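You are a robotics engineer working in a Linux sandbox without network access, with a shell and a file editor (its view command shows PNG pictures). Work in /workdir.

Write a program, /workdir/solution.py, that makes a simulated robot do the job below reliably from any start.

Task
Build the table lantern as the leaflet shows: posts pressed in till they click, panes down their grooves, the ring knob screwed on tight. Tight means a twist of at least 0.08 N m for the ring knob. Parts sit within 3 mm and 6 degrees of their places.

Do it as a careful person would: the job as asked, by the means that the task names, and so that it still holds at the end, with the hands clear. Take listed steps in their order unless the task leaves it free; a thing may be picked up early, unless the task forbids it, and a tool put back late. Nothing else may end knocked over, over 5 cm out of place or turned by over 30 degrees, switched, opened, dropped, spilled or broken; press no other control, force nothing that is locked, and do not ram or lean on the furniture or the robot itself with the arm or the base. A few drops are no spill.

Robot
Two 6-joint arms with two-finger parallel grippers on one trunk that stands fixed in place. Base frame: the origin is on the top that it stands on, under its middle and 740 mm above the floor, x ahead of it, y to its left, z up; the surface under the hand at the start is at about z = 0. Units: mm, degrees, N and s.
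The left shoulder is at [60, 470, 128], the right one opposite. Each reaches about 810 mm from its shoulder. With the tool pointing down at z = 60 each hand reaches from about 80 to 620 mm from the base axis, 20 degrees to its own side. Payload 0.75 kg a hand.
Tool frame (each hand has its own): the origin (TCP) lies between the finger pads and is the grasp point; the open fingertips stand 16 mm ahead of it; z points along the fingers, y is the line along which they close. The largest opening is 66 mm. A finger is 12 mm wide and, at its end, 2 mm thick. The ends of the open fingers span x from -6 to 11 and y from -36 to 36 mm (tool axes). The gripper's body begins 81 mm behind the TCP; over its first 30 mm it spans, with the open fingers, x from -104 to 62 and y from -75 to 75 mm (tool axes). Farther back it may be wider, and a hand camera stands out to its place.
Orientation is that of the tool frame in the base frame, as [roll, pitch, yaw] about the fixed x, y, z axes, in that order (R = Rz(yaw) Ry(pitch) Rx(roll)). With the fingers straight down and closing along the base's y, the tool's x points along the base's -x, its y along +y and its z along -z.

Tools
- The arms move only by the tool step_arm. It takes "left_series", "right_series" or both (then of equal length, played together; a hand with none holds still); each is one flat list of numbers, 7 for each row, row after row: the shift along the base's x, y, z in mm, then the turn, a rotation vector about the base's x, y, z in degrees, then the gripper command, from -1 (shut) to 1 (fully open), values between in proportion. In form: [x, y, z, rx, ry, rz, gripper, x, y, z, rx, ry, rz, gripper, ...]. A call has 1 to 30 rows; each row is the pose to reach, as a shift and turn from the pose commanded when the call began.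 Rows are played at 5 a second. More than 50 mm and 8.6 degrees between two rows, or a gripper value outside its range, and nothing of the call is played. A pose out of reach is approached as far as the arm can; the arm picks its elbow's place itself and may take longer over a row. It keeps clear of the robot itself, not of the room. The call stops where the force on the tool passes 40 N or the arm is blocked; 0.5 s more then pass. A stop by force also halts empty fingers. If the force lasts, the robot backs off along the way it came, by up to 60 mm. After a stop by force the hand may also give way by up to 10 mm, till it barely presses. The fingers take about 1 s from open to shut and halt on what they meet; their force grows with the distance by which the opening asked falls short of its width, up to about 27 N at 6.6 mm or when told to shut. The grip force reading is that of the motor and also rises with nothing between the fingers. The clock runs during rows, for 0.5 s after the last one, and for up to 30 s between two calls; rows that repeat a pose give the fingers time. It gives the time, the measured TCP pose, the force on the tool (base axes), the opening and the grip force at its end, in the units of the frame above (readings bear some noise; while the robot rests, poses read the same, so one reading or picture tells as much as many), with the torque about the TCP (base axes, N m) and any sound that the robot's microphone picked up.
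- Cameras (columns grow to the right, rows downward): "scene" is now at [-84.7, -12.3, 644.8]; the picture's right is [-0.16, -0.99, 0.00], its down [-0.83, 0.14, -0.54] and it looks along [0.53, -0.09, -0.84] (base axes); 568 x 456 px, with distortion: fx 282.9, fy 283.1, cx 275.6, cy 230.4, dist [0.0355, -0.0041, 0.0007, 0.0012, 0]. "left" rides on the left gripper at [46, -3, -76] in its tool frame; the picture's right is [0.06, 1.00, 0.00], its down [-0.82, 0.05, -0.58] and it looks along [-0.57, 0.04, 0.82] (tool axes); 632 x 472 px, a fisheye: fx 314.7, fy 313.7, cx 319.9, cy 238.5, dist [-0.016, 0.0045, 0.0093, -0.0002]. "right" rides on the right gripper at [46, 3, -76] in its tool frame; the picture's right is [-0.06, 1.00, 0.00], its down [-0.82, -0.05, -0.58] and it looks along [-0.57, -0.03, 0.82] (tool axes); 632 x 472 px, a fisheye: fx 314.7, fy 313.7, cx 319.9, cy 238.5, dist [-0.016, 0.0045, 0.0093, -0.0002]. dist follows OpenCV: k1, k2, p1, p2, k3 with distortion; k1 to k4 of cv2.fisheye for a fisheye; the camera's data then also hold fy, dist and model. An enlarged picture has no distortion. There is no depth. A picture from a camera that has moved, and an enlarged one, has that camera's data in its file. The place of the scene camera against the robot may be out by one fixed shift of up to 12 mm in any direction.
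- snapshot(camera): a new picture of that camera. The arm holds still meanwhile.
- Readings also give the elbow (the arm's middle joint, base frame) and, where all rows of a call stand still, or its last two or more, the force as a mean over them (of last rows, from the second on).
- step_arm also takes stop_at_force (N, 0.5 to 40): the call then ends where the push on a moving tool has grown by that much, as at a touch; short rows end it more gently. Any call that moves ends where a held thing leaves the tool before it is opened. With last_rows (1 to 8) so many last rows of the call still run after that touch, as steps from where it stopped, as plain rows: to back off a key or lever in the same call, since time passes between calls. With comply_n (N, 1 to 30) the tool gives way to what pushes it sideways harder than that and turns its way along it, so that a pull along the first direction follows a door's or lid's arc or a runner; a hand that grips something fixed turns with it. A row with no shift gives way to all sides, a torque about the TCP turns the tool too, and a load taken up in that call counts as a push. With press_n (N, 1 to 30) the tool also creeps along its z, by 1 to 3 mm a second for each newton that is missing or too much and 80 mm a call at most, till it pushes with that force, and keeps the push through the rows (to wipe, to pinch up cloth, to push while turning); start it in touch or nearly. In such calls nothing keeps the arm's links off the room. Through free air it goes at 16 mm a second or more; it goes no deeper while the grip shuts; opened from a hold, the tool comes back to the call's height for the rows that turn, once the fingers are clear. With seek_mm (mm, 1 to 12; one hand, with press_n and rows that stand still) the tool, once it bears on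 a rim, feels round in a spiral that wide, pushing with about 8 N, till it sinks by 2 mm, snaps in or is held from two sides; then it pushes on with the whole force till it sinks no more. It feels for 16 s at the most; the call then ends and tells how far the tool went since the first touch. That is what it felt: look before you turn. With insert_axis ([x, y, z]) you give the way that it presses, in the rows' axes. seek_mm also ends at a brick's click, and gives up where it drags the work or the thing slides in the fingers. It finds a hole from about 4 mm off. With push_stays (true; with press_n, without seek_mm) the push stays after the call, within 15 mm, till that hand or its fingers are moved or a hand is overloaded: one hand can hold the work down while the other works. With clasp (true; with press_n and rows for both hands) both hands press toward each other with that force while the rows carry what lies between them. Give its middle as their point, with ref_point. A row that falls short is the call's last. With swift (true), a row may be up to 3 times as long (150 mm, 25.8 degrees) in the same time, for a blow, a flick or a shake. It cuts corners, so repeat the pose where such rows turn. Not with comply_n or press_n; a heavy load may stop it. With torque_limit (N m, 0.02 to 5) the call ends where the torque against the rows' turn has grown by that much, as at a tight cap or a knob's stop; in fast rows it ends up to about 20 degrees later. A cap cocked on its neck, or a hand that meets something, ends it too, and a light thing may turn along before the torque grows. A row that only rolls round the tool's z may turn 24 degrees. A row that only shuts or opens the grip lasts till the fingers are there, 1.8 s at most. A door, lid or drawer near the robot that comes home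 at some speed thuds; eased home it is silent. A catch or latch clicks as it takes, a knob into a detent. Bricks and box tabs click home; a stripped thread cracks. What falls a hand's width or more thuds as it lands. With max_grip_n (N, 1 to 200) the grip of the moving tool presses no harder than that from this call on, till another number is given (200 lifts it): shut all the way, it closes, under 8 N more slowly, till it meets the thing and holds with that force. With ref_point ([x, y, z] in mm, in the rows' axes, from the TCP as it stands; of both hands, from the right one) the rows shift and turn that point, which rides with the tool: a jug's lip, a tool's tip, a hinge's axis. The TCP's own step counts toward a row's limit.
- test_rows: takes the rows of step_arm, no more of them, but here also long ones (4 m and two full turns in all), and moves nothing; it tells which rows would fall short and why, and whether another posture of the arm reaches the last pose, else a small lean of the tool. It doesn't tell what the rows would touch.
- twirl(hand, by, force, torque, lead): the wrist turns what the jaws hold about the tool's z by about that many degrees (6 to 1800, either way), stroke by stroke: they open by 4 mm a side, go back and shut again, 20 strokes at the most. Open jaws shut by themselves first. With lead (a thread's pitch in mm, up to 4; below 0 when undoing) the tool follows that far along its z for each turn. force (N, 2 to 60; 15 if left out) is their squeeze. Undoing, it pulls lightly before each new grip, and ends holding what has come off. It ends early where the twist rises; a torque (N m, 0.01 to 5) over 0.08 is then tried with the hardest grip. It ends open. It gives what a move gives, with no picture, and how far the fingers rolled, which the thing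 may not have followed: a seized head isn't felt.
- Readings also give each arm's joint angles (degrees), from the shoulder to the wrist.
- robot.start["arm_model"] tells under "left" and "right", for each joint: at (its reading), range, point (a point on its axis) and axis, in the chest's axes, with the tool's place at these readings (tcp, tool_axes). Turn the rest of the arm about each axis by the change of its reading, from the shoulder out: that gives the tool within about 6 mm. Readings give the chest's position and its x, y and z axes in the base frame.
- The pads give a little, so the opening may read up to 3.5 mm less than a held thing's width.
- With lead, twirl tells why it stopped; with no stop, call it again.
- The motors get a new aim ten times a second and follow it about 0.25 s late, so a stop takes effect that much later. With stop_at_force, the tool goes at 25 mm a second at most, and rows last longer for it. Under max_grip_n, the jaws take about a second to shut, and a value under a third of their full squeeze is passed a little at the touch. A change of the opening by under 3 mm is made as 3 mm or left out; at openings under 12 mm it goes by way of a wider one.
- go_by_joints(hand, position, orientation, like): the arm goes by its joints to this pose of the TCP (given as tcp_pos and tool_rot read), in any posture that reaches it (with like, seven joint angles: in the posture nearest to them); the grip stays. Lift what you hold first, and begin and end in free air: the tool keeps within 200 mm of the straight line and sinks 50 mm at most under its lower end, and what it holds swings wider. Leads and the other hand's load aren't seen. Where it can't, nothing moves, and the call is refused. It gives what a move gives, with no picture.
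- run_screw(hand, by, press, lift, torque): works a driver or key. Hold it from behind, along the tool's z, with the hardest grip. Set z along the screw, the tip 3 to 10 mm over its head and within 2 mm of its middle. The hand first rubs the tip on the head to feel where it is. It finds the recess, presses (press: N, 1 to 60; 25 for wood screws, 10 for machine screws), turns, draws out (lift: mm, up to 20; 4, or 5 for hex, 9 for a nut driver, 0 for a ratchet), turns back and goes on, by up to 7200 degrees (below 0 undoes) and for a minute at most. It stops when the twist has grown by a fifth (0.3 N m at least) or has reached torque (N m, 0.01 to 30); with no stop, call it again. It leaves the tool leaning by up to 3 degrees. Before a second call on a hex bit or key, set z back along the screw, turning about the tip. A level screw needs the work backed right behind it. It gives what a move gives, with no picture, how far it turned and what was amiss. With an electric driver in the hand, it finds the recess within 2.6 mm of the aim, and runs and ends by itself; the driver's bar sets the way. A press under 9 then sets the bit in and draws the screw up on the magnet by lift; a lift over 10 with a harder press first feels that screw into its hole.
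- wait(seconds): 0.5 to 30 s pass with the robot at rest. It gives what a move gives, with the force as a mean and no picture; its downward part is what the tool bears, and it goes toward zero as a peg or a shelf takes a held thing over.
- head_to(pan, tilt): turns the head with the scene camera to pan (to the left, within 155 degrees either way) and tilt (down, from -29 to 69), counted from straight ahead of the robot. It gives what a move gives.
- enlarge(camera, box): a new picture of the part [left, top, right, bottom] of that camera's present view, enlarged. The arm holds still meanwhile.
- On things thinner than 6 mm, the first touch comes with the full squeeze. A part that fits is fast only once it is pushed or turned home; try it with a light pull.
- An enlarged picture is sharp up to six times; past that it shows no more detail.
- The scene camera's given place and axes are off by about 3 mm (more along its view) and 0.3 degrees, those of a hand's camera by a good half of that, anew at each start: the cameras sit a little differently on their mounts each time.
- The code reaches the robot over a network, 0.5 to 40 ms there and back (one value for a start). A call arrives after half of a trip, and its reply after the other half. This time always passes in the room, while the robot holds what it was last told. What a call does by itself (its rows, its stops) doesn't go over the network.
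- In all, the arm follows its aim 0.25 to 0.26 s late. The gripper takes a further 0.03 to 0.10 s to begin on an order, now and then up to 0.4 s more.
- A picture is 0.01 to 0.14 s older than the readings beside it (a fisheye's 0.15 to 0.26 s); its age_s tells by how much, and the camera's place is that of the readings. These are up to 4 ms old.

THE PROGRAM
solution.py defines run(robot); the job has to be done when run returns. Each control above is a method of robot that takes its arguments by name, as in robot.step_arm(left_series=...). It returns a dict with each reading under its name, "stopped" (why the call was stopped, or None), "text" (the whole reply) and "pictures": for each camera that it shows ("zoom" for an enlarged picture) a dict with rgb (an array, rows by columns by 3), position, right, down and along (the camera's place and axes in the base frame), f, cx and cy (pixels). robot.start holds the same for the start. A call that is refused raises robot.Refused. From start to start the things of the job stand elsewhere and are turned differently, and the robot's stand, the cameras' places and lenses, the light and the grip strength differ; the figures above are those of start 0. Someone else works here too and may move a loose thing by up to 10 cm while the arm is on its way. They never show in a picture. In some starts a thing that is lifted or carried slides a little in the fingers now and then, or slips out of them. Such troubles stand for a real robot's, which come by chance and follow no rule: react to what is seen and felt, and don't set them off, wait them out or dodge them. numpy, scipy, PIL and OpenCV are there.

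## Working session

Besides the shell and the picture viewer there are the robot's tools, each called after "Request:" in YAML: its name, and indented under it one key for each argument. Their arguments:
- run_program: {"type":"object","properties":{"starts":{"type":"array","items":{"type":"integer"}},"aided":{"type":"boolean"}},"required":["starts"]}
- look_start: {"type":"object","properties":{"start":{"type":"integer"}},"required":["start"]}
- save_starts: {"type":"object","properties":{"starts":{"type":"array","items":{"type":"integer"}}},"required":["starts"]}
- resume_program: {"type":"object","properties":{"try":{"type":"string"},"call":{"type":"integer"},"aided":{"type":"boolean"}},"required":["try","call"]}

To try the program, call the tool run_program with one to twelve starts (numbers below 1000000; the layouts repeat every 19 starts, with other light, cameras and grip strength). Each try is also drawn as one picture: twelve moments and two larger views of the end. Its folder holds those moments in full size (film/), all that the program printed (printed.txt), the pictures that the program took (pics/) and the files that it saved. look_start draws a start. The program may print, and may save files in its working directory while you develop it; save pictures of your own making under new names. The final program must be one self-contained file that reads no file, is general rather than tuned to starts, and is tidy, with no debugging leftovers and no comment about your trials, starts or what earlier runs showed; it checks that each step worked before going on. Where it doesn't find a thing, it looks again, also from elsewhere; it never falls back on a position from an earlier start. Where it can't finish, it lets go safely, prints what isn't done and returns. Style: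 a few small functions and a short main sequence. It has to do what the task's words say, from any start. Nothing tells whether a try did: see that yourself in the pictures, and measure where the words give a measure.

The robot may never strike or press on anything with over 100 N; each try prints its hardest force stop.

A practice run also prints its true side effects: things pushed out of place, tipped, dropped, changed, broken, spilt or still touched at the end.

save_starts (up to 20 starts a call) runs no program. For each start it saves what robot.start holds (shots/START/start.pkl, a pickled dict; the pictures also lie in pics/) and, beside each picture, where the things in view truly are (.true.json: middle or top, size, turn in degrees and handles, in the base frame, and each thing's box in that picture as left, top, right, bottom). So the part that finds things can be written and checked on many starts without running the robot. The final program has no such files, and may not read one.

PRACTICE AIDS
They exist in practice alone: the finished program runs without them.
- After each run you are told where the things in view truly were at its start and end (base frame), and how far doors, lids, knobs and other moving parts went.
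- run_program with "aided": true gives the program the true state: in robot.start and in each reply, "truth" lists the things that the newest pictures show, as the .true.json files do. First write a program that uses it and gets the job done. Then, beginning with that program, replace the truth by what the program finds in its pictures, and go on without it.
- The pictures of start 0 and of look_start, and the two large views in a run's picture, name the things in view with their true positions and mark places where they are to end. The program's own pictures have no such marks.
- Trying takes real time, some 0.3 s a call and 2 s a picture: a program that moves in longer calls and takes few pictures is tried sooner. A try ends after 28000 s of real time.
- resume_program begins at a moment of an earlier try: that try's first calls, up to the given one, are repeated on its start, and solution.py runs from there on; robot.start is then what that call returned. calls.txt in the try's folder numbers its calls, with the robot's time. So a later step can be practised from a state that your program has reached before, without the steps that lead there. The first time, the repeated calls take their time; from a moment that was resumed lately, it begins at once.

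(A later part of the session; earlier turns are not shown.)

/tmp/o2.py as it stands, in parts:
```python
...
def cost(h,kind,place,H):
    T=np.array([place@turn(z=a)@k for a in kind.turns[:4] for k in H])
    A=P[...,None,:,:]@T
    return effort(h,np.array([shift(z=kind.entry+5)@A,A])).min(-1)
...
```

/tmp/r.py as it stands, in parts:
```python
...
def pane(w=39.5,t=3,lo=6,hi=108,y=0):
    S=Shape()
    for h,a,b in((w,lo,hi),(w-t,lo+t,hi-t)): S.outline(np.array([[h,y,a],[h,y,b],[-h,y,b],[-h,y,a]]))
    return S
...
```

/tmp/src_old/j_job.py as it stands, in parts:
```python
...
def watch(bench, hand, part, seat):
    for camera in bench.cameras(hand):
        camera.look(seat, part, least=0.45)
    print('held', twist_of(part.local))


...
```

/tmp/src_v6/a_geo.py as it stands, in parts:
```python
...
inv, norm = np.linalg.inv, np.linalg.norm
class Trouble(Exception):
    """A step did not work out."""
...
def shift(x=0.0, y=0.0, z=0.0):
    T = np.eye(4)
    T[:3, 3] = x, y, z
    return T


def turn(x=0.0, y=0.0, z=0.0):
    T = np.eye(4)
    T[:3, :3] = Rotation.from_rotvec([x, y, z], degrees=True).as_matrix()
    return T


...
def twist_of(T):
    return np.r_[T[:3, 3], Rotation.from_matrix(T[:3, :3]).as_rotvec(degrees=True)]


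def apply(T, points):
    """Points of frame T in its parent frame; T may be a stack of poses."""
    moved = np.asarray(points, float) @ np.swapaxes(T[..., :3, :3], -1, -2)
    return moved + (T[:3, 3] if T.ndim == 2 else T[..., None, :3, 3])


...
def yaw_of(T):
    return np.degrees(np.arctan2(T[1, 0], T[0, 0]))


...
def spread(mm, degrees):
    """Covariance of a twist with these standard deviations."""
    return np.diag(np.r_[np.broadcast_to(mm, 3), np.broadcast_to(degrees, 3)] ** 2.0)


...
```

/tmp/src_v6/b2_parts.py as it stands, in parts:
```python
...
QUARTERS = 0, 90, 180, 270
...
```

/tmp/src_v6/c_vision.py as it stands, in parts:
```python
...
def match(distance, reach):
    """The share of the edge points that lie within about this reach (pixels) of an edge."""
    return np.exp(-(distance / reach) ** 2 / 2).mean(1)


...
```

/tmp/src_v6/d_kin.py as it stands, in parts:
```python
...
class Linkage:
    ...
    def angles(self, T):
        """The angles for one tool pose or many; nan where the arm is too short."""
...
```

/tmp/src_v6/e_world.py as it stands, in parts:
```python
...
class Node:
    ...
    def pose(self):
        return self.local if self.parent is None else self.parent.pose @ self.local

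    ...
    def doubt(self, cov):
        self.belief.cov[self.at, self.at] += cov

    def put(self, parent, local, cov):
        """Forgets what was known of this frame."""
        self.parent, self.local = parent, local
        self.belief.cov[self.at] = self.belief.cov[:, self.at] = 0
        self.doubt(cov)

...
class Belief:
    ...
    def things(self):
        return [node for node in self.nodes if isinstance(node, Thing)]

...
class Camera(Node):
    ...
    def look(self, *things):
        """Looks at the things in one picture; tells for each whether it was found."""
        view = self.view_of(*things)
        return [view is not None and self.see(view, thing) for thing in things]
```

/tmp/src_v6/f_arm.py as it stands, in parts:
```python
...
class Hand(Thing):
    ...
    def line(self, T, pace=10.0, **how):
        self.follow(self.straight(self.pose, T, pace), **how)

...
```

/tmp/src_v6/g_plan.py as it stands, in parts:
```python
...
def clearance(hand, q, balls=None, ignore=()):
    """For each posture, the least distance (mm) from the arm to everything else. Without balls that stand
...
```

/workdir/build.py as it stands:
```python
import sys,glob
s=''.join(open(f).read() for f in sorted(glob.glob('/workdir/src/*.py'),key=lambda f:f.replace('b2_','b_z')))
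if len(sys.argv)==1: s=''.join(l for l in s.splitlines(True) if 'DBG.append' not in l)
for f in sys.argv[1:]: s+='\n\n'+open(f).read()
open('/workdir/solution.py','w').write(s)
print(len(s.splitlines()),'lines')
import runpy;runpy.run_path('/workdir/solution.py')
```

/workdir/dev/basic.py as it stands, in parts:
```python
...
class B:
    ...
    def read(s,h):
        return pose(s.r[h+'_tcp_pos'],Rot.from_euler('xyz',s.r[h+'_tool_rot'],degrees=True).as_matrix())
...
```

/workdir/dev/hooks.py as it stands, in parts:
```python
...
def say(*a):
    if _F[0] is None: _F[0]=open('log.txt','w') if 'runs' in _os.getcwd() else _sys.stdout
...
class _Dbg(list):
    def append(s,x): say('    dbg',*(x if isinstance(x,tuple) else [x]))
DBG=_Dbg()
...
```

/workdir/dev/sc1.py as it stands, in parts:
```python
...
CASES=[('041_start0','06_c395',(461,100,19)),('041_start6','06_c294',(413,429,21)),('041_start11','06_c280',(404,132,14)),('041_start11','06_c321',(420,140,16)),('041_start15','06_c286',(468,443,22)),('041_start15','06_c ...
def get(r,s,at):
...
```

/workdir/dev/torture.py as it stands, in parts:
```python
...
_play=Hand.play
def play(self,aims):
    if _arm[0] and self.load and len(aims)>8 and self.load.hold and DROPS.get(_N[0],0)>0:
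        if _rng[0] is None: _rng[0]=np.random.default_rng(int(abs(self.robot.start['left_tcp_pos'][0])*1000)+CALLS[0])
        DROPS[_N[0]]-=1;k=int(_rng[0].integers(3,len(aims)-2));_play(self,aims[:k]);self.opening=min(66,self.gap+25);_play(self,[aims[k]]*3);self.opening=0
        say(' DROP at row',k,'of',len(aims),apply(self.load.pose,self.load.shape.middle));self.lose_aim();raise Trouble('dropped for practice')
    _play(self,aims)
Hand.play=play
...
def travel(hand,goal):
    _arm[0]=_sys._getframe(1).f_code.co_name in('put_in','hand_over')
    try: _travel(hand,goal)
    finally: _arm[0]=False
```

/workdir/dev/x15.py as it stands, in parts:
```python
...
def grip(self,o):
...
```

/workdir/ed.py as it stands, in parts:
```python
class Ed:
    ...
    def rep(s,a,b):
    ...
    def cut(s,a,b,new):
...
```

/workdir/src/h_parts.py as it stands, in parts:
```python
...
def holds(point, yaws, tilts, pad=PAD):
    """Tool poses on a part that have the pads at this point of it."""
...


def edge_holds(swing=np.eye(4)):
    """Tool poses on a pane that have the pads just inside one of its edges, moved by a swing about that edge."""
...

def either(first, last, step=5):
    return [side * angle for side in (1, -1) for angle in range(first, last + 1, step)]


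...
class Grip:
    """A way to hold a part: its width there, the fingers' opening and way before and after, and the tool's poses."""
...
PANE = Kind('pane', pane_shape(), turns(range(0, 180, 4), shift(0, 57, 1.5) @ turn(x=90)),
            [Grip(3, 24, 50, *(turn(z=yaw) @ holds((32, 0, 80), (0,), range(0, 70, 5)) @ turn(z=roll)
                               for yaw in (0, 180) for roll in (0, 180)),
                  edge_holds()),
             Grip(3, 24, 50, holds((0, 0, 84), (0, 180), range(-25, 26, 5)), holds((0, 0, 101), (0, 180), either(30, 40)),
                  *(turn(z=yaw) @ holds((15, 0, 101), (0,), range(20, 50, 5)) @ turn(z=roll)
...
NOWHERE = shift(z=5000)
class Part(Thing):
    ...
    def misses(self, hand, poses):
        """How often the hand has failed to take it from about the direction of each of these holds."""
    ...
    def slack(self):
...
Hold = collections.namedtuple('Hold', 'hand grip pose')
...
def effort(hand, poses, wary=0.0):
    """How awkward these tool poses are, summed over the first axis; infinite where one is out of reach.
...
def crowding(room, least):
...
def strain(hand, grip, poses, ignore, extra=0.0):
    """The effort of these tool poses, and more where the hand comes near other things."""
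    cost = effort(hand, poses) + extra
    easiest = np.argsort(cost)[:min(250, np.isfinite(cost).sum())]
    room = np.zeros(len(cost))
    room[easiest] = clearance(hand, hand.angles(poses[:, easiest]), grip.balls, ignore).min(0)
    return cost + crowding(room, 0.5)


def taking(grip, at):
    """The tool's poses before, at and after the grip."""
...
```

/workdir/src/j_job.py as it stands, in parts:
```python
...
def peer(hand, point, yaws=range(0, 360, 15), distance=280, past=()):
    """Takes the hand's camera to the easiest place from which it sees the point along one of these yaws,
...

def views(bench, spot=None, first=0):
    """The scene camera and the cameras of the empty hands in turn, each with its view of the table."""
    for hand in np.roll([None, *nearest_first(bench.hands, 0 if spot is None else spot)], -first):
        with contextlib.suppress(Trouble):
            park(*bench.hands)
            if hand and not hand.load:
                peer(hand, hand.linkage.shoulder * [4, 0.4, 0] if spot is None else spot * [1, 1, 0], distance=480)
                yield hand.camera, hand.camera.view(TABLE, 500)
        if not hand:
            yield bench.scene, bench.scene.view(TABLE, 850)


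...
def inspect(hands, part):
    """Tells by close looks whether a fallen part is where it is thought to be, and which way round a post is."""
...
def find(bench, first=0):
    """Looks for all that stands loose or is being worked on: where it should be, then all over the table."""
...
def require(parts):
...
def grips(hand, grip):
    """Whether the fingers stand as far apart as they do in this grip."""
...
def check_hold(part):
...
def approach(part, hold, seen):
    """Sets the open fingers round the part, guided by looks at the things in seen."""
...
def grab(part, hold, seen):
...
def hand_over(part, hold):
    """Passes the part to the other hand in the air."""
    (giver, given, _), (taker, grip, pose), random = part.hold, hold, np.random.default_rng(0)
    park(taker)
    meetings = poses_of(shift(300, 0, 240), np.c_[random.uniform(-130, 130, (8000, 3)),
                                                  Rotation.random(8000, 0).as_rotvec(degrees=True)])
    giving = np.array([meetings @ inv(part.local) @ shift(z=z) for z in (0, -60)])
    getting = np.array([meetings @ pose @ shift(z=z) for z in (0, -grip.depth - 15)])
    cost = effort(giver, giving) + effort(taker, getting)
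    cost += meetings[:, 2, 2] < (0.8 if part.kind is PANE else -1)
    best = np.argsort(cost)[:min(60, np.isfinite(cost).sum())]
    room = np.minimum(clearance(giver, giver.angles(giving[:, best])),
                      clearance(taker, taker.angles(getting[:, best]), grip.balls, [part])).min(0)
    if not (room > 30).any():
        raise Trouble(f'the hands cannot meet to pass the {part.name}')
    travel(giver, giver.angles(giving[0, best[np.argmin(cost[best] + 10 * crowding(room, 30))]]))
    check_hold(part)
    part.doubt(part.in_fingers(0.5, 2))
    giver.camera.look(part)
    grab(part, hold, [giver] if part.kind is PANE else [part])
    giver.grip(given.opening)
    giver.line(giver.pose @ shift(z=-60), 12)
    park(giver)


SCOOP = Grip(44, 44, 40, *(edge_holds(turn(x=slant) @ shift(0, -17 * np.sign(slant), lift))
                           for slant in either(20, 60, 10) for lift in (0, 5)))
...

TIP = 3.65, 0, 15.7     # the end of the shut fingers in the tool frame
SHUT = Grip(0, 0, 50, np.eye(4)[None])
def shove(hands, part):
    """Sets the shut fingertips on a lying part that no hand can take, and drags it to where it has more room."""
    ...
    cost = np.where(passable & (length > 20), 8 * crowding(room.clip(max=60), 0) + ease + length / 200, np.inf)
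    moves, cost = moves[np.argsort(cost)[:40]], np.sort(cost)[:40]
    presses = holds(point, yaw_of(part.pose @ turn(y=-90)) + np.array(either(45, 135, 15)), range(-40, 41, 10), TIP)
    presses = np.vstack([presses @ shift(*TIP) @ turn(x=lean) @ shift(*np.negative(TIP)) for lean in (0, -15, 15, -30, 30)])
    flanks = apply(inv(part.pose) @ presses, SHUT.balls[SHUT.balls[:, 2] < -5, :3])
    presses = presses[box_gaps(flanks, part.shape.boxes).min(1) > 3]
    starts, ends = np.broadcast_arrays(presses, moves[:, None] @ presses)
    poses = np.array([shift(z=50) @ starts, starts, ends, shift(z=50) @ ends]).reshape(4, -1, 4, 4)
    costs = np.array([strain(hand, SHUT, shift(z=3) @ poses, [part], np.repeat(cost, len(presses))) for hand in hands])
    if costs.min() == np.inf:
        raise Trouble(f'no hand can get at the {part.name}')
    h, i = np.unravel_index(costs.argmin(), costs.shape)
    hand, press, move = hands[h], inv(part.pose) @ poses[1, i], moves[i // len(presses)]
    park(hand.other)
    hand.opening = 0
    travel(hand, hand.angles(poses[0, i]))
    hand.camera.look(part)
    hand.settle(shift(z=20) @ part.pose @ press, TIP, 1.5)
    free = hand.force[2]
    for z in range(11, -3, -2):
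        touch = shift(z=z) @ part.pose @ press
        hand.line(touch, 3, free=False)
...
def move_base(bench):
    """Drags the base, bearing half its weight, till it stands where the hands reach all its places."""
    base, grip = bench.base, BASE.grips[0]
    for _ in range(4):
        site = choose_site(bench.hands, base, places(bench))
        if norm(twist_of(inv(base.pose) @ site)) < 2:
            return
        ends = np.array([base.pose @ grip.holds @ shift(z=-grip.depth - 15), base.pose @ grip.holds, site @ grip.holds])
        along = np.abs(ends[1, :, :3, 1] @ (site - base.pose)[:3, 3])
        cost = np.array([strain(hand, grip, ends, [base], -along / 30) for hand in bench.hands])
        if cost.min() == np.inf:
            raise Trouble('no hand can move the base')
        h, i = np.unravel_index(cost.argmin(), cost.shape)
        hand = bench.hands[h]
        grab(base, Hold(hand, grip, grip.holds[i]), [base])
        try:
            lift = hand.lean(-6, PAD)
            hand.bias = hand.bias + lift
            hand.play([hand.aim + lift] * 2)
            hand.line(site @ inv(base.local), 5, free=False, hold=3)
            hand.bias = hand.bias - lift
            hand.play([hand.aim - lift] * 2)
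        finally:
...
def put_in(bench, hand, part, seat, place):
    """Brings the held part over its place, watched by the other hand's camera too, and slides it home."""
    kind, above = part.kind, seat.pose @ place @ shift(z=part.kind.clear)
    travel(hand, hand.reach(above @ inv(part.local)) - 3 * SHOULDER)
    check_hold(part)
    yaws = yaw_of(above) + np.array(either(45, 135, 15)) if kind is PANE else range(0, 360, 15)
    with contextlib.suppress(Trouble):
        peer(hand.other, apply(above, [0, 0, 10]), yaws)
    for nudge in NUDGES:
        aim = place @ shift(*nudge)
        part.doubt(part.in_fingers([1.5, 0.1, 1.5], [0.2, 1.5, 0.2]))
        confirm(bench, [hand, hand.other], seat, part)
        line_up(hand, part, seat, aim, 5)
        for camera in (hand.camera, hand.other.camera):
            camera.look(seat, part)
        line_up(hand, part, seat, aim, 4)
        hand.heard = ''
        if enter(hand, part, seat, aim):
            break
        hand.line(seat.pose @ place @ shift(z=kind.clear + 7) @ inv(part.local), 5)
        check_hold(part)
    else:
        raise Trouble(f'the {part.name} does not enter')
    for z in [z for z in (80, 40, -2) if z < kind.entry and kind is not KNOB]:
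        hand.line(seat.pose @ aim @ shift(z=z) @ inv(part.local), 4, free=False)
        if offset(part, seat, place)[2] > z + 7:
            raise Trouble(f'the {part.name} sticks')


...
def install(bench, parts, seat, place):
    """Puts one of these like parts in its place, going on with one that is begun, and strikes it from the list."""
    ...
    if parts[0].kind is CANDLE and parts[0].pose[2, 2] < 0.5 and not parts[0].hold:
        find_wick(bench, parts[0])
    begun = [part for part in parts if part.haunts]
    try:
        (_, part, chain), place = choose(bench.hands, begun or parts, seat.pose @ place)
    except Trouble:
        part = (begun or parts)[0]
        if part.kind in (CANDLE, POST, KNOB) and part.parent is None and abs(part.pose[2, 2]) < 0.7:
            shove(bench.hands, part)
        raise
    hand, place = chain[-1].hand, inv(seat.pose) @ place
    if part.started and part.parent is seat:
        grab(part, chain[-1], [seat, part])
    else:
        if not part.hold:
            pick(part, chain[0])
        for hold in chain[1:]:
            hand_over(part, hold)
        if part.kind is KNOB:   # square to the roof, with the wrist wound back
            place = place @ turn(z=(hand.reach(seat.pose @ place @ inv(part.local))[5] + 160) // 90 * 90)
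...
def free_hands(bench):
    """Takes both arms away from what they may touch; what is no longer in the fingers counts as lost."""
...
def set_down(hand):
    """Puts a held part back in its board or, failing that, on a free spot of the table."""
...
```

View /tmp/m.jpg

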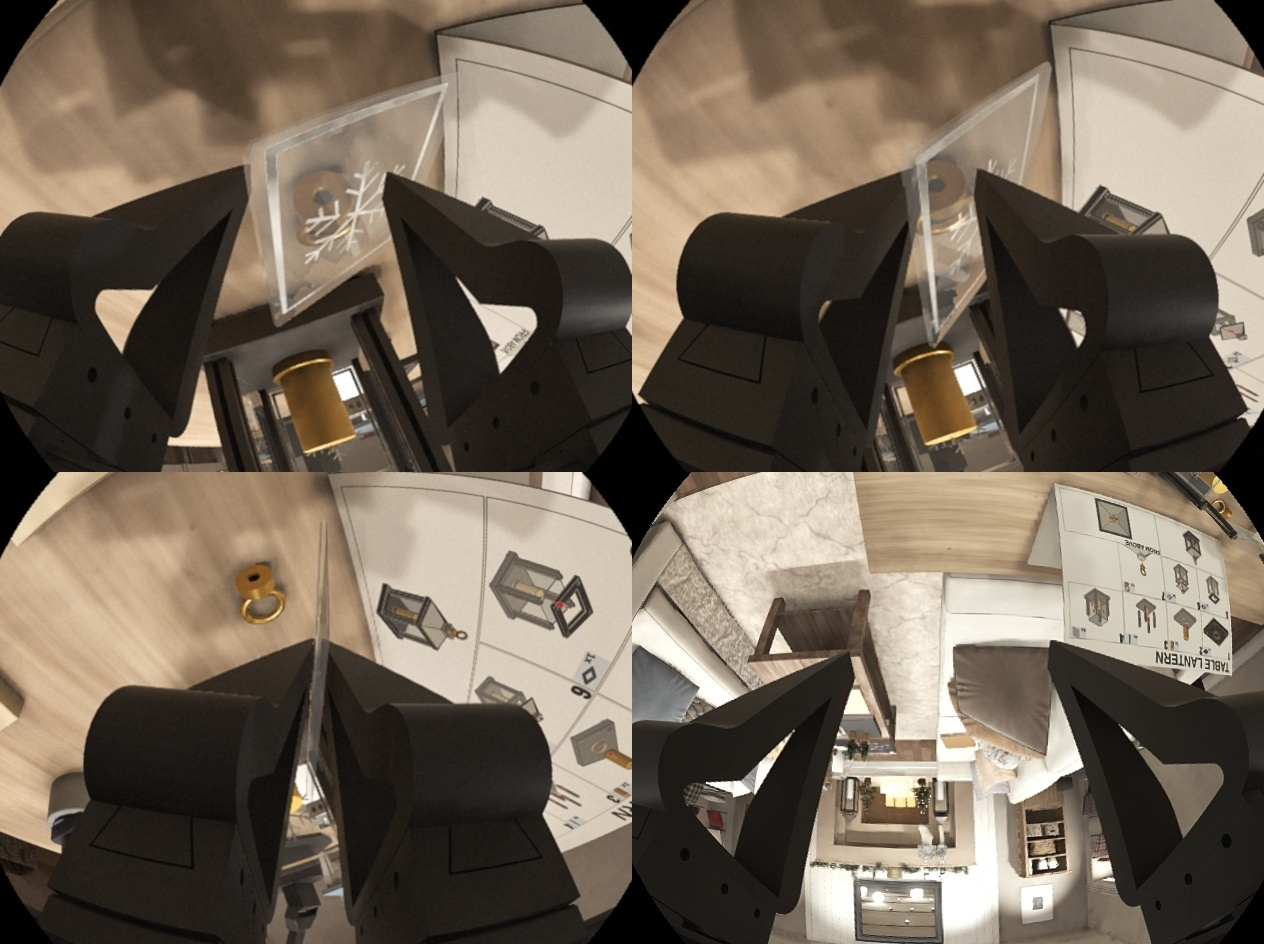

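```bash
cd /workdir && python3 - <<'E'
from ed import Ed
with Ed('src/j_job.py') as e:
    e.cut('SCOOP = Grip(','TIP = 3.65','''SCOOP = Grip(44, 44, 40, *(edge_holds(turn(x=slant) @ shift(0, -17 * np.sign(slant), 7)) for slant in either(20, 60, 10)))


def scoop(hands, pane):
    """Takes a pane that lies too flat for a square grip: one finger reaches under a raised edge,
    and the pane swings into the grip as it is lifted."""
    slant = 6 * (1 - np.abs(SCOOP.holds[:, 1, 1]))
    hand, i = easiest(hands, [strain(hand, SCOOP, taking(SCOOP, pane.pose @ SCOOP.holds), [pane],
                                     slant + 3 * pane.misses(hand, SCOOP.holds)) for hand in hands], 'get under the pane')
    slanted, flat = Hold(hand, SCOOP, SCOOP.holds[i]), edge_holds()
    DBG.append(('scoop', hand.name, 'slant', either(20, 60, 10)[i // 120], 'hold', np.array(np.unravel_index(i % 120, (4, 3, 2, 5)))))
    pane.missed.append(slanted)
    if not inspect([hand], pane):
        raise Trouble('the pane is not where it was expected')
    approach(pane, slanted, [pane])
    DBG.append(('at', twist_of(inv(pane.pose @ slanted.pose) @ hand.pose), hand.force))
    hand.grip(0)
    DBG.append(('shut', hand.gap, hand.force))
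    hand.line(shift(z=90) @ hand.pose, 6, free=False)
    DBG.append(('up', hand.gap, hand.force))
    pane.hold = Hold(hand, PANE.grips[0], flat[i % len(flat)])
    pane.put(hand, inv(pane.hold.pose), spread(0.3, 0.3))
    pane.doubt(pane.slack())
    check_hold(pane)


''')
    e.rep('''    costs = np.array([strain(hand, SHUT, shift(z=3) @ poses, [part], np.repeat(cost, len(presses))) for hand in hands])
    if costs.min() == np.inf:
        raise Trouble(f'no hand can get at the {part.name}')
    h, i = np.unravel_index(costs.argmin(), costs.shape)
    hand, press, move = hands[h], inv(part.pose) @ poses[1, i], moves[i // len(presses)]
''','''    hand, i = easiest(hands, [strain(hand, SHUT, shift(z=3) @ poses, [part], np.repeat(cost, len(presses)))
                              for hand in hands], f'get at the {part.name}')
    press, move = inv(part.pose) @ poses[1, i], moves[i // len(presses)]
''')
    e.rep('''        cost = np.array([strain(hand, grip, ends, [base], -along / 30) for hand in bench.hands])
        if cost.min() == np.inf:
            raise Trouble('no hand can move the base')
        h, i = np.unravel_index(cost.argmin(), cost.shape)
        hand = bench.hands[h]
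''','''        hand, i = easiest(bench.hands, [strain(hand, grip, ends, [base], -along / 30) for hand in bench.hands], 'move the base')
''')
    e.rep('''            shove(bench.hands, part)
''','''            shove(bench.hands, part)
        if part.kind is PANE and part.parent is None:
            scoop(bench.hands, part)
''')
with Ed('src/h_parts.py') as e:
    e.rep('''    easiest = np.argsort(cost)[:min(250, np.isfinite(cost).sum())]
    room = np.zeros(len(cost))
    room[easiest] = clearance(hand, hand.angles(poses[:, easiest]), grip.balls, ignore).min(0)
    return cost + crowding(room, 0.5)
''','''    best = np.argsort(cost)[:min(250, np.isfinite(cost).sum())]
    room = np.zeros(len(cost))
    room[best] = clearance(hand, hand.angles(poses[:, best]), grip.balls, ignore).min(0)
    return cost + crowding(room, 0.5)


def easiest(hands, costs, task):
    """The hand and the number of the option with the least cost, given each hand's cost for each option."""
    if np.min(costs) == np.inf:
        raise Trouble(f'no hand can {task}')
    h, i = np.unravel_index(np.argmin(costs), np.shape(costs))
    return hands[h], i
''')
E
python3 build.py dev/hooks.py && cat > dev/sc2.py <<'E'
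exec(open('/workdir/dev/sc1.py').read().split("if __name__")[0])
for r,s,at in CASES+[('041_start11','06_c362',(423,149,17))]:
    b,p=get(r,s,at);row=[]
    for h in b.hands:
        P=taking(SCOOP,p.pose@SCOOP.holds);c=effort(h,P);ok=np.isfinite(c);room=np.full(len(c),-9.);room[ok]=clearance(h,h.angles(P[:,ok]),SCOOP.balls,[p]).min(0)
        sl=6*(1-np.abs(SCOOP.holds[:,1,1]));full=c+crowding(room,.5)+sl;st=strain(h,SCOOP,P,[p],sl);i=full.argmin()
        row.append(f'{h.name} reach{ok.sum()} all {np.isfinite(full).sum()}@{full.min():.1f} (slant {either(20,60,10)[i//120]} room {room[i]:.1f}) strain {np.isfinite(st).sum()}@{st.min():.1f}')
    print(r,s,*row,sep=' | ')
E
export OMP_NUM_THREADS=1 OPENBLAS_NUM_THREADS=1; python3 dev/sc2.py
```

```text
2019 lines
041_start0 | 06_c395 | left reach292 all 0@inf (slant 20 room -9.0) strain 0@inf | right reach123 all 0@inf (slant 20 room -50.3) strain 0@inf
041_start6 | 06_c294 | left reach408 all 20@5.9 (slant 60 room 7.0) strain 16@5.9 | right reach0 all 0@inf (slant 20 room -9.0) strain 0@inf
041_start11 | 06_c280 | left reach285 all 1@8.1 (slant 40 room 0.5) strain 1@8.1 | right reach107 all 1@8.4 (slant 40 room 0.8) strain 1@8.4
041_start11 | 06_c321 | left reach288 all 0@inf (slant 20 room -9.0) strain 0@inf | right reach111 all 0@inf (slant 20 room -9.0) strain 0@inf
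041_start15 | 06_c286 | left reach431 all 35@4.4 (slant 50 room 7.1) strain 33@4.4 | right reach0 all 0@inf (slant 20 room -9.0) strain 0@inf
041_start15 | 06_c333 | left reach340 all 52@2.8 (slant 20 room 4.4) strain 52@2.8 | right reach188 all 67@3.7 (slant 20 room 4.1) strain 67@3.7
041_start15 | 06_c374 | left reach435 all 61@5.3 (slant 50 room 6.0) strain 57@5.3 | right reach0 all 0@inf (slant 20 room -9.0) strain 0@inf
046_start42 | 09_c377 | left reach224 all 98@3.9 (slant 50 room 23.9) strain 98@3.9 | right reach151 all 5@6.3 (slant 60 room 19.5) strain 5@6.3
041_start11 | 06_c362 | left reach303 all 7@6.2 (slant -60 room 5.3) strain 7@6.2 | right reach101 all 0@inf (slant 20 room -9.0) strain 0@inf
```

```bash
cd /workdir && cat > dev/sc3.py <<'E'
exec(open('/workdir/dev/sc1.py').read().split("if __name__")[0])
def eh(swing,xs,tilts): return np.vstack([shift(z=57) @ turn(y=edge) @ shift(z=45.5 if edge % 180 else 57) @ swing @ holds((x*(57 if edge%180 else 45.5), 0, -15), (0, 180), tilts) for edge in QUARTERS for x in xs])
B=[get(*c) for c in [CASES[i] for i in (0,1,2,3,4)]+[('041_start11','06_c362',(423,149,17))]]
for b,p in B:
    for q in b.base.belief.things():
        if q.name=='pane' and q.parent is None and q is not p: q.put(None,NOWHERE,spread(1,1))
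for xs,tilts,gap,sl in [((-.6,0,.6),range(-40,41,20),44,either(20,60,10)),((-.75,0,.75),range(-40,41,20),44,either(20,60,10)),((-.75,-.4,0,.4,.75),range(-40,41,20),44,either(20,60,10)),((-.75,0,.75),range(-60,61,20),44,either(20,60,10)),((-.75,0,.75),range(-40,41,20),34,either(20,60,10)),((-.75,0,.75),range(-40,41,20),44,either(25,70,15))]:
    G=Grip(gap,gap,40,*(eh(turn(x=s)@shift(0,-(gap/2-5)*np.sign(s),7),xs,tilts) for s in sl));row=[]
    for b,p in B:
        n=0;best=-9
        for h in b.hands:
            P=taking(G,p.pose@G.holds);ok=np.isfinite(effort(h,P))
            if ok.any(): room=clearance(h,h.angles(P[:,ok]),G.balls,[p]).min(0);n+=(room>.5).sum();best=max(best,room.max())
        row.append('%d(%.1f)'%(n,best))
    print(xs,tilts,gap,sl[-1],*row,flush=True)
E
export OMP_NUM_THREADS=1 OPENBLAS_NUM_THREADS=1; python3 dev/sc3.py
```

```text
(-0.6, 0, 0.6) range(-40, 41, 20) 44 -60 2(1.8) 20(7.0) 3(1.2) 11(7.4) 36(16.6) 32(14.8)
(-0.75, 0, 0.75) range(-40, 41, 20) 44 -60 2(3.0) 20(7.0) 2(4.2) 10(12.4) 38(19.3) 35(14.7)
(-0.75, -0.4, 0, 0.4, 0.75) range(-40, 41, 20) 44 -60 2(3.0) 20(7.0) 7(4.6) 13(12.4) 62(19.3) 55(14.7)
(-0.75, 0, 0.75) range(-60, 61, 20) 44 -60 2(3.0) 20(7.0) 2(4.2) 10(12.4) 40(19.3) 35(14.7)
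(-0.75, 0, 0.75) range(-40, 41, 20) 34 -60 1(4.4) 19(7.0) 2(4.5) 9(12.1) 37(18.0) 24(14.7)
(-0.75, 0, 0.75) range(-40, 41, 20) 44 -70 2(3.0) 28(7.1) 4(4.2) 10(10.1) 51(20.8) 42(14.2)
```

```bash
cd /workdir && python3 - <<'E'
from ed import Ed
with Ed('src/h_parts.py') as e:
    e.cut('    return np.vstack([shift(z=57) @ turn(y=edge)','\n\ndef either','''    return np.vstack([shift(z=57) @ turn(y=edge) @ shift(z=out) @ swing @ holds((x, 0, -15), (0, 180), range(-40, 41, 20))
                      for edge, out, along in zip(QUARTERS, (57, 45.5) * 2, (33, 42) * 2) for x in (-along, 0, along)])
''')
E
sed -n 14,24p src/h_parts.py; sed -i "1s/.*/CASE=('041_start6','06_c294',(413,429,21))/" dev/x15.py; python3 build.py dev/hooks.py dev/x15.py
```

```text
def edge_holds(swing=np.eye(4)):
    """Tool poses on a pane that have the pads just inside one of its edges, moved by a swing about that edge."""
    return np.vstack([shift(z=57) @ turn(y=edge) @ shift(z=out) @ swing @ holds((x, 0, -15), (0, 180), range(-40, 41, 20))
                      for edge, out, along in zip(QUARTERS, (57, 45.5) * 2, (33, 42) * 2) for x in (-along, 0, along)])


def either(first, last, step=5):
    return [side * angle for side in (1, -1) for angle in range(first, last + 1, step)]


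def turns(yaws, T=np.eye(4)):
2050 lines
```

Request:
resume_program:
  try: "041_start6"
  call: 294
  aided: true

```text
start 6: the program ran to its end; ended at 654 s after 64 calls; force stops 0; side effects: none; picture: runs/050_start6/film.png
truly, at the start (base frame, mm): cast lantern base middle [302.0, 104.0, 17.0], turned 15.0 degrees; snowflake pane middle [415.0, 380.0, 64.0], turned -2.0 degrees; snowflake pane middle [413.0, 330.0, 64.0], turned -2.0 degrees; snowflake pane middle [412.0, 280.0, 64.0], turned -2.0 degrees; snowflake pane middle [410.0, 230.0, 64.0], turned -2.0 degrees; beeswax candle middle [432.0, 13.0, 35.0], turned -107.0 degrees; top frame middle [144.0, -266.0, 6.0], turned 143.0 degrees; lantern roof middle [427.0, -212.0, 38.0], turned -90.0 degrees; corner post middle [278.0, 397.0, 76.0], turned -122.0 degrees; corner post middle [252.0, 354.0, 76.0], turned -122.0 degrees; corner post middle [225.0, 312.0, 76.0], turned -122.0 degrees; corner post middle [198.0, 270.0, 76.0], turned -122.0 degrees; ring knob middle [344.0, -80.0, 8.0], turned 131.0 degrees; post board middle [238.0, 333.0, 11.0], turned -122.0 degrees; pane board middle [413.0, 303.0, 13.0], turned -92.0 degrees; lantern leaflet middle [612.0, 64.0, 133.0], turned -90.0 degrees
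truly, at the end (base frame, mm): cast lantern base middle [280.0, 88.0, 17.0], turned 5.0 degrees; snowflake pane middle [576.0, 350.0, 2.0], turned -179.0 degrees; snowflake pane middle [276.0, 137.0, 81.0], turned 5.0 degrees; snowflake pane middle [412.0, 280.0, 64.0], turned -2.0 degrees; snowflake pane middle [410.0, 230.0, 64.0], turned -2.0 degrees; beeswax candle middle [280.0, 88.0, 59.0], turned -132.0 degrees; top frame middle [144.0, -266.0, 6.0], turned 143.0 degrees; lantern roof middle [427.0, -212.0, 38.0], turned -90.0 degrees; corner post middle [235.0, 34.0, 79.0], turned 95.0 degrees; corner post middle [227.0, 134.0, 79.0], turned -85.0 degrees; corner post middle [326.0, 142.0, 79.0], turned -85.0 degrees; corner post middle [334.0, 42.0, 79.0], turned -85.0 degrees; ring knob middle [344.0, -80.0, 8.0], turned 131.0 degrees; post board middle [236.0, 334.0, 11.0], turned -121.0 degrees; pane board middle [412.0, 303.0, 13.0], turned -92.0 degrees; lantern leaflet middle [612.0, 64.0, 133.0], turned -90.0 degrees
```

```bash
cd /workdir && cut -c1-170 runs/050_start6/log.txt | grep -v hidden; sed -i "1s/.*/CASE=('041_start11','06_c280',(404,132,14))/" dev/x15.py; python3 build.py dev/hooks.py dev/x15.py
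```

```text
truth [([407.0, 428.0, 18.0], -2.0, 108)] est [413.7 429.   20.8]
    dbg scoop left slant 60 hold [1 1 1 1]
 inspect pane None [413.7 429.   20.8] [  2.9  95.  -31. ] truth [([407.0, 428.0, 18.0], -2.0, 108)]
 peer left [ -0.9 -12.  122.2   0.1  69.9  29. ]
  [000 c297] left>pane 0.75/0.75 n715 d[-0.   0.2  0.4 -0.2  0.1  0. ] chi0 sd[0.5 0.9 0.2 0.6 0.3 0.4]
 inspected True [413.8 429.2  20.5] [  3.   94.9 -31.2] c297 t533 r446
  [001 c299] left>pane 0.83 n672 d[ 0.3  0.4  1.2 -0.  -0.1  0.2] chi1 sd[0.4 0.7 0.3 0.3 0.2 0.3]
  [002 c302] left>pane 0.78 n619 d[-0.2  0.   0.2 -0.   0.   0. ] chi0 sd[0.3 0.4 0.2 0.3 0.2 0.3]
    dbg at [-1.1  1.   0.2  0.4  0.1 -0. ] [3.6, -0.7, -0.3]
    dbg shut 14.5 [2.6, 0.7, 3.0]
    dbg up 2.0 [-0.4, 0.2, -1.8]
truth [([409.0, 424.0, 76.0], 23.0, 106)] est [423.2 425.7  86.9] 27.066899060530936 108.1601364632408
== 6 pane c309 t552 r479
 way 12.5 [('left', [42.0, -0.0, 57.0, 103.0, -0.0, -147.0]), ('right', [-37.0, 0.0, 4.0, 0.0, -0.0, 0.0]), ('left', [4.0, 0.0, 95.0, 0.0, 180.0, 0.0])]
  [003 c314] right>left 0.55/0.60 n135 d[ 0.5 -0.7 -0.9  1.   0.1 -1.1] chi5 sd[2.1 0.1 0.7 0.3 0.5 0.4]
  [004 c317] right>left 0.56/0.58 n107 d[-1.6 -0.5  1.2 -0.  -0.4 -0.9] chi7 sd[2.  0.1 0.6 0.3 0.5 0.3]
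 grabbed gap 2.0 hold err [-0.1  0.  -1.7 -0.   0.2  0. ] grip 21.1
  [005 c328] left>right 0.61/0.61 n247 d[-0.6 -0.7 12.4  0.8  0.6 -0.5] chi35 sd[0.2 0.1 2.1 0.3 0.3 0.2]
  [006 c331] left>right 0.56/0.56 n254 d[-1.3  0.1 10.1  0.4  0.1  0. ] chi25 sd[0.1 0.1 1.7 0.2 0.2 0.2]
 grabbed gap 2.0 hold err [-0.2  0.   0.7 -0.  -0.  -0. ] grip 21.6
 put_in c339 t620 r576
 peer right [ 63.3  -2.  105.8  17.5  38.9 -26.8]
  [007 c342] left>base 0.75 n723 d[ 0.9 -0.9 -0.3 -0.2 -0.1  0.2] chi1 sd[0.5 0.6 1.  0.2 0.2 0.3]
  [008 c343] right>base 0.72/0.72 n1223 d[ 0.3 -0.3 -0.1 -0.  -0.1  0. ] chi0 sd[0.5 0.7 0.8 0.3 0.2 0.2]
  [009 c343] right>pane 0.83 n280 d[-18.1  -1.7  -1.6   0.1   4.1  -0.4] chi10 sd[0.7 1.  0.5 0.5 0.7 0.6]
 hover [  0.4   0.5 130.9  -2.1  -1.2   0.1] q [-56.    5.5  78.5   3.7  91.5 -60.5]
  [010 c347] left>base 0.80 n1095 d[ 0.3  0.  -0.7 -0.  -0.1  0.2] chi1 sd[0.3 0.4 0.7 0.2 0.2 0.2]
  [011 c348] right>base 0.73/0.72 n1327 d[-0.   0.4 -0.2  0.  -0.  -0.1] chi1 sd[0.4 0.6 0.6 0.2 0.2 0.2]
  [012 c348] right>pane 0.82 n346 d[-0.7 -1.  -0.3 -0.   0.  -0.4] chi3 sd[0.5 0.8 0.3 0.5 0.4 0.5]
 hover [  0.2   0.5 131.   -2.2  -1.3   0. ] q [-56.    5.5  78.5   3.7  91.6 -60.5]
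 enter True [ -0.1  -0.4 105.3  -0.   -0.   -0.2] [2.6, -2.0, 2.3] [0.02, 0.02, -0.05]
 down [ 0.2 -0.4 -0.4 -0.  -0.1 -0.2] [0.6, 0.0, 6.0] [0.02, 0.23, -0.05] 2.0
  [013 c356] left>base 0.88 n1404 d[ 0.2 -0.5 -0.3 -0.2 -0.   0.2] chi1 sd[0.3 0.4 0.6 0.2 0.1 0.1]
  [014 c357] right>base 0.78 n1500 d[-0.2 -0.5 -0.3 -0.1  0.1 -0. ] chi2 sd[0.3 0.4 0.5 0.2 0.1 0.1]
  [015 c357] right>pane 0.63/0.64 n264 d[ 0.4 -2.3 -0.4 -0.1 -0.1 -0.7] chi5 sd[0.7 1.  0.6 0.8 0.5 0.8]
    dbg sits [ 0.4 -0.7 -0.4  0.6  0.  -0.4]
truth [([276.0, 137.0, 81.0], 5.0, 0)]
2050 lines
```

```bash
cd /workdir && for r in runs/043_* runs/046_*; do grep -A1 -E "^== [0-9]+ pane" $r/log.txt | grep " way" | awk -v r=$r '{n=gsub(/left|right/,"");if(n>1)c++;t++} END{printf "%s:%d/%d ",substr(r,10),c,t}'; done; echo; grep -h -E "(left>right|right>left)" runs/043_*/log.txt runs/046_*/log.txt | cut -c1-120 | head -30
```

```text
start19:0/4 start20:0/4 start21:0/4 start22:0/5 start23:0/4 start24:0/4 start25:0/4 start26:0/4 start27:0/4 start28:1/4 start29:1/4 start30:0/4 start31:0/4 start32:0/4 start33:1/4 start34:0/4 start35:0/4 start36:0/4 start37:0/4 start38:0/4 start39:0/4 start40:0/5 start41:0/4 start42:1/4 
  [193 c380] right>left 0.68/0.68 n200 d[ 2.2 -4.6  1.8 -0.4 -1.2 -2. ] chi26 sd[1.1 0.1 1.7 0.2 0.3 0.5]
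  [194 c383] right>left 0.66/0.66 n199 d[ 0.1 -0.2  0.5  0.  -0.5  1.6] chi14 sd[1.  0.1 1.6 0.2 0.3 0.3]
  [129 c278] right>left 0.66/0.66 n197 d[ 1.4 -1.7  1.2 -0.6 -0.8 -2.2] chi22 sd[1.2 0.1 1.8 0.2 0.3 0.4]
  [130 c281] right>left 0.65/0.68 n202 d[-0.5 -0.5 -1.3  0.3 -0.5  0.9] chi9 sd[1.2 0.1 1.8 0.2 0.3 0.4]
  [135 c310] right>left 0.61/0.62 n207 d[ 0.2 -1.  -1.9  0.6 -1.   1.4] chi11 sd[1.2 0.1 1.7 0.2 0.3 0.4]
  [136 c313] right>left 0.66/0.66 n201 d[-1.  -0.5  1.3 -0.1 -0.4  1.1] chi8 sd[1.1 0.1 1.7 0.2 0.3 0.3]
  [133 c272] right>left 0.61/0.63 n201 d[ 1.4 -3.9 -1.1 -0.1 -1.4  1. ] chi12 sd[1.2 0.1 1.8 0.3 0.3 0.4]
  [134 c275] right>left 0.66/0.73 n201 d[ 0.8  0.5 -1.6 -0.2 -0.7 -0.4] chi6 sd[1.2 0.1 1.9 0.2 0.3 0.3]
```

Request:
resume_program:
  try: "041_start11"
  call: 280
  aided: true

```text
start 11: the program ran to its end; ended at 698 s after 63 calls; force stops 0; side effects: none; picture: runs/051_start11/film.png
truly, at the start (base frame, mm): cast lantern base middle [329.0, 97.0, 17.0], turned -155.0 degrees; snowflake pane middle [373.0, 423.0, 64.0], turned -7.0 degrees; snowflake pane middle [368.0, 374.0, 64.0], turned -7.0 degrees; snowflake pane middle [362.0, 324.0, 64.0], turned -7.0 degrees; snowflake pane middle [356.0, 274.0, 64.0], turned -7.0 degrees; beeswax candle middle [238.0, -221.0, 35.0], turned -131.0 degrees; top frame middle [207.0, -82.0, 6.0], turned -5.0 degrees; lantern roof middle [380.0, -185.0, 38.0], turned -67.0 degrees; corner post middle [59.0, 253.0, 76.0], turned -60.0 degrees; corner post middle [84.0, 209.0, 76.0], turned -60.0 degrees; corner post middle [110.0, 166.0, 76.0], turned -60.0 degrees; corner post middle [135.0, 123.0, 76.0], turned -60.0 degrees; ring knob middle [359.0, -372.0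, 8.0], turned 157.0 degrees; lantern leaflet middle [578.0, 75.0, 133.0], turned -88.0 degrees; pane board middle [364.0, 347.0, 13.0], turned -97.0 degrees; post board middle [97.0, 188.0, 11.0], turned -60.0 degrees
truly, at the end (base frame, mm): cast lantern base middle [284.0, 85.0, 17.0], turned 163.0 degrees; snowflake pane middle [425.0, 152.0, 1.0], turned 8.0 degrees; snowflake pane middle [298.0, 133.0, 81.0], turned -17.0 degrees; snowflake pane middle [362.0, 324.0, 64.0], turned -7.0 degrees; snowflake pane middle [356.0, 275.0, 64.0], turned -7.0 degrees; beeswax candle middle [283.0, 85.0, 59.0], turned -178.0 degrees; top frame middle [207.0, -82.0, 6.0], turned -5.0 degrees; lantern roof middle [380.0, -185.0, 38.0], turned -67.0 degrees; corner post middle [251.0, 147.0, 79.0], turned -16.0 degrees; corner post middle [222.0, 52.0, 79.0], turned -17.0 degrees; corner post middle [346.0, 118.0, 79.0], turned 73.0 degrees; corner post middle [317.0, 23.0, 79.0], turned -17.0 degrees; ring knob middle [359.0, -372.0, 8.0], turned 157.0 degrees; post board middle [96.0, 190.0, 11.0], turned -59.0 degrees; pane board middle [364.0, 347.0, 13.0], turned -97.0 degrees; lantern leaflet middle [578.0, 75.0, 133.0], turned -88.0 degrees
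```

```bash
cd /workdir; cut -c1-170 runs/051_start11/log.txt | grep -v hidden | head -24; ls runs/050_start6/fits; python3 - <<'E'
import cv2,numpy as np
ims=[cv2.resize(cv2.imread(f'runs/050_start6/fits/{n:03d}.jpg'),(420,420)) for n in (3,5,6)]
cv2.imwrite('/tmp/m.jpg',np.hstack(ims))
E
```

```text
truth [([406.0, 133.0, 16.0], 9.0, 90)] est [404.6 131.9  14. ]
    dbg scoop left slant 40 hold [3 2 1 1]
 inspect pane None [404.6 131.9  14. ] [-16.   98.7   0.3] truth [([425.0, 152.0, 2.0], 8.0, 90), ([406.0, 133.0, 16.0], 9.0, 90)]
 peer left [-43.   21.3  79.2   7.5  87.1  46.3]
  [000 c283] left>pane 0.80 n718 d[-0.1 -0.5 -0.1 -0.  -0.   0. ] chi0 sd[0.3 0.5 0.3 0.4 0.2 0.6]
 inspected True [404.6 131.8  14.2] [-16.1  98.7   0.3] c283 t589 r437
  [001 c285] left>pane 0.88 n625 d[-0.2  0.5 -0.8  0.   0.2 -0.2] chi0 sd[0.7 0.4 0.7 0.2 0.3 0.3]
  [002 c288] left>pane 0.87 n603 d[ 0.7  0.4 -0.4  0.1  0.  -0.1] chi1 sd[0.5 0.3 0.6 0.2 0.3 0.2]
    dbg at [ 0.9 -1.7  0.9  0.1  0.1  0.3] [0.5, 0.1, 1.0]
    dbg shut 12.0 [-1.4, 0.3, 6.2]
    dbg up 1.7 [0.9, 0.0, -2.1]
truth [([398.0, 132.0, 88.0], 7.0, 89)] est [394.3 130.7  91.9] 9.43396078729301 89.24250812532463
== 6 pane c297 t605 r455
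 way 12.5 [('left', [-42.0, -0.0, 99.0, -147.0, 0.0, -103.0]), ('right', [33.0, 0.0, 3.0, 0.0, -20.0, 0.0]), ('left', [3.0, 0.0, 95.0, 0.0, 175.0, 0.0])]
  [003 c302] right>left 0.73/0.73 n226 d[-1.1 -1.6  5.8  0.1 -1.4 -0.5] chi12 sd[1.2 0.1 1.7 0.2 0.4 0.4]
  [004 c305] right>left 0.64/0.64 n228 d[-1.2  0.7  0.8  0.2 -0.   0.8] chi5 sd[1.  0.1 1.6 0.2 0.3 0.3]
 grabbed gap 1.7 hold err [-0.9  0.  -0.9  0.   0.2 -0. ] grip 32.6
  [005 c315] left>right 0.54/0.54 n257 d[-1.3 -0.5  5.8 -0.7  0.5  0.3] chi10 sd[0.2 0.1 2.1 0.3 0.3 0.2]
  [006 c318] left>right 0.62/0.62 n228 d[-1.4  0.2  4.3 -0.5 -0.1 -0.5] chi11 sd[0.3 0.1 1.7 0.2 0.2 0.2]
 grabbed gap 1.7 hold err [-0.5 -0.   0.3  0.   0.2 -0. ] grip 32.9
 put_in c322 t665 r508
 peer right [ 65.2  -2.7 107.3   8.4  36.3 -12.8]
  [007 c325] left>base 0.78 n829 d[ 1.1 -1.3  0.2 -0.2 -0.2  0.1] chi1 sd[0.4 0.6 1.  0.2 0.2 0.2]
  [008 c326] right>base 0.81 n1192 d[ 0.3 -1.  -0.6 -0.1  0.  -0.1] chi0 sd[0.4 0.7 0.7 0.2 0.2 0.2]
000.jpg
001.jpg
002.jpg
003.jpg
004.jpg
005.jpg
006.jpg
007.jpg
008.jpg
009.jpg
010.jpg
011.jpg
012.jpg
013.jpg
014.jpg
015.jpg
```

View /tmp/m.jpg

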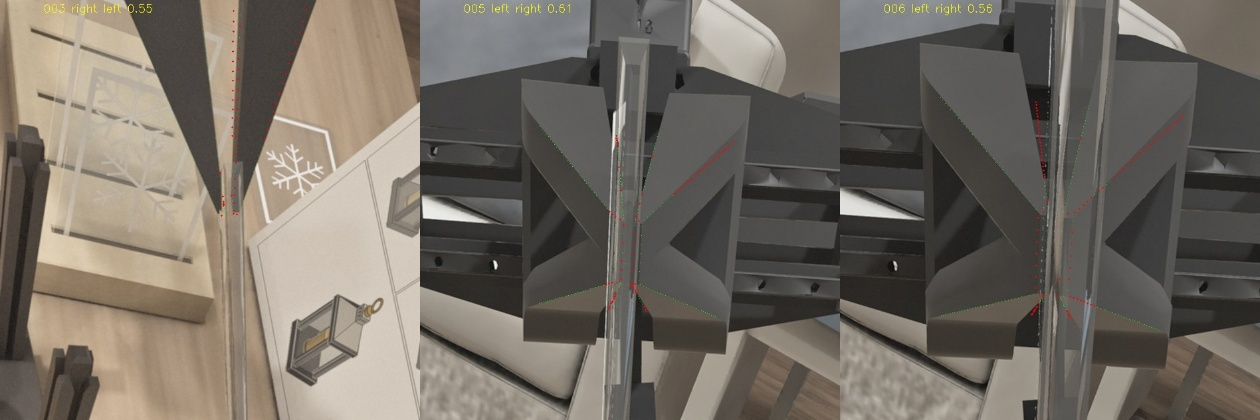

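```bash
cd /workdir && python3 - <<'E'
from ed import Ed
with Ed('src/j_job.py') as e:
    e.rep('''def views(bench''','''def watch(hand, part, T, point):
    """If it can, takes the hand's camera to see this point of a part at the pose T; a pane only shows its faces."""
    yaws = yaw_of(T @ turn(z=90)) + 90 + np.array(either(45, 135, 15)) if part.kind is PANE else range(0, 360, 15)
    with contextlib.suppress(Trouble):
        peer(hand, apply(T, point), yaws)


def views(bench''')
    e.rep('''    yaws = yaw_of(above) + np.array(either(45, 135, 15)) if kind is PANE else range(0, 360, 15)
    with contextlib.suppress(Trouble):
        peer(hand.other, apply(above, [0, 0, 10]), yaws)
''','''    watch(hand.other, part, above, [0, 0, 10])
''')
    e.rep('''    giver.camera.look(part)
    grab(part, hold, [giver] if part.kind is PANE else [part])
''','''    if part.kind is PANE:
        watch(taker, part, part.pose, part.shape.middle)
        taker.camera.look(part)
        grab(part, hold, [giver])
    else:
        giver.camera.look(part)
        grab(part, hold, [part])
''')
E
python3 - <<'E'
import glob,re
for f in sorted(glob.glob('/workdir/runs/*/log.txt')):
    if '041_' in f or '040_' in f: continue
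    step=None;L=open(f).read().split('\n')
    for i,l in enumerate(L):
        m=re.match(r'== (\d+) (\w+)',l)
        if m: step=m.group(2)
        if 'TROUBLE' in l and ('left the tool' in l or 'not in the fingers' in l):
            prev=[x for x in L[:i] if re.match(r' (put_in|lifted|grabbed|hover|enter|way)',x)][-1:]
            ins=[x[:95] for x in L[i:i+150] if x.startswith(' inspect ')][:1]
            print(f[14:-8],step,re.findall(r'row \d+',l),prev and prev[0][:9],ins if step=='pane' else '')
E
```

```text
026_start5 roof ['row 4']  put_in c 
027_start3 ring []  enter Tr 
028_start14 pane ['row 24']  enter Fa []
028_start7 top ['row 4']  put_in c 
028_start9 post ['row 11']  put_in c 
043_start22 pane ['row 9']  grabbed  [' inspect pane pane board [371.  322.1  64. ] [  0.5   3.  100. ] truth []']
043_start22 top ['row 5']  put_in c 
043_start25 candle ['row 7']  put_in c 
046_start31 roof ['row 5']  put_in c 
046_start41 roof ['row 4']  put_in c 
046_start42 pane ['row 9']  put_in c [' inspect pane None [298.  102.9  20.4] [-34.8 -93.1 -10.9] truth []']
```

```bash
cd /workdir && sed -e "s/k=int(_rng\[0\].integers(3,len(aims)-2))/k=int(_rng[0].integers(3,min(13,len(aims)-2)))/" -e "s/^DROPS=.*;_arm/DROPS={6:1,7:1,8:1,9:1};_arm/" -e "s/in('put_in','hand_over')/=='put_in'/" dev/torture.py > dev/x16.py && cat >> dev/x16.py <<'E'
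_K=[0];_pick=pick
def pick(part,hold): _N[0]=_K[0];_pick(part,hold)
def panes_true(robot):
    robot.snapshot(camera='scene')
    return [(t['centre'],t['yaw'],t['tilt']) for t in robot.truth if 'snow' in t['name'] and not (t['centre'][2] in (64,81) and t['tilt']<5)]
def build(bench,steps):
    robot=bench.left.robot
    for k,(parts,place) in enumerate(steps[:9]):
        _K[0]=k+1
        for attempt in range(5):
            try:
                if attempt:
                    free_hands(bench)
                    if k>4 and attempt==1:
                        cv2.imwrite(f'scene{k+1}.jpg',robot.enlarge(camera='scene',box=[80,90,400,330])['pictures']['zoom']['rgb'][:,:,::-1])
                        say(' TRUTH',k+1,panes_true(robot))
                    find(bench,max(0,attempt-2)%3)
                    if k>4 and attempt>1 and any(p.lost for p in parts): attempt=9;require(parts)
                install(bench,parts,bench.base,place)
                if k>4: say(' RESULT',k+1,'ok after',attempt)
                break
            except Trouble as t:
                if attempt in (4,9) or 'get under' in str(t) and attempt>1:
                    say(' RESULT',k+1,'failed',t)
                    for p in [p for p in parts if p.haunts]:
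                        if p.hold: set_down(p.hold.hand)
                        parts.remove(p);p.haunts=[];bench.everything.remove(p)
                    free_hands(bench);break
E
python3 build.py dev/hooks.py dev/x16.py; head -8 dev/x16.py | cut -c1-200
```

```text
2074 lines
# practice only: opens the fingers on the way, to rehearse finding a dropped part
DROPS={6:1,7:1,8:1,9:1};_arm=[False];_rng=[None]
_play=Hand.play
def play(self,aims):
    if _arm[0] and self.load and len(aims)>8 and self.load.hold and DROPS.get(_N[0],0)>0:
        if _rng[0] is None: _rng[0]=np.random.default_rng(int(abs(self.robot.start['left_tcp_pos'][0])*1000)+CALLS[0])
        DROPS[_N[0]]-=1;k=int(_rng[0].integers(3,min(13,len(aims)-2)));_play(self,aims[:k]);self.opening=min(66,self.gap+25);_play(self,[aims[k]]*3);self.opening=0
        say(' DROP at row',k,'of',len(aims),apply(self.load.pose,self.load.shape.middle));self.lose_aim();raise Trouble('dropped for practice')
```

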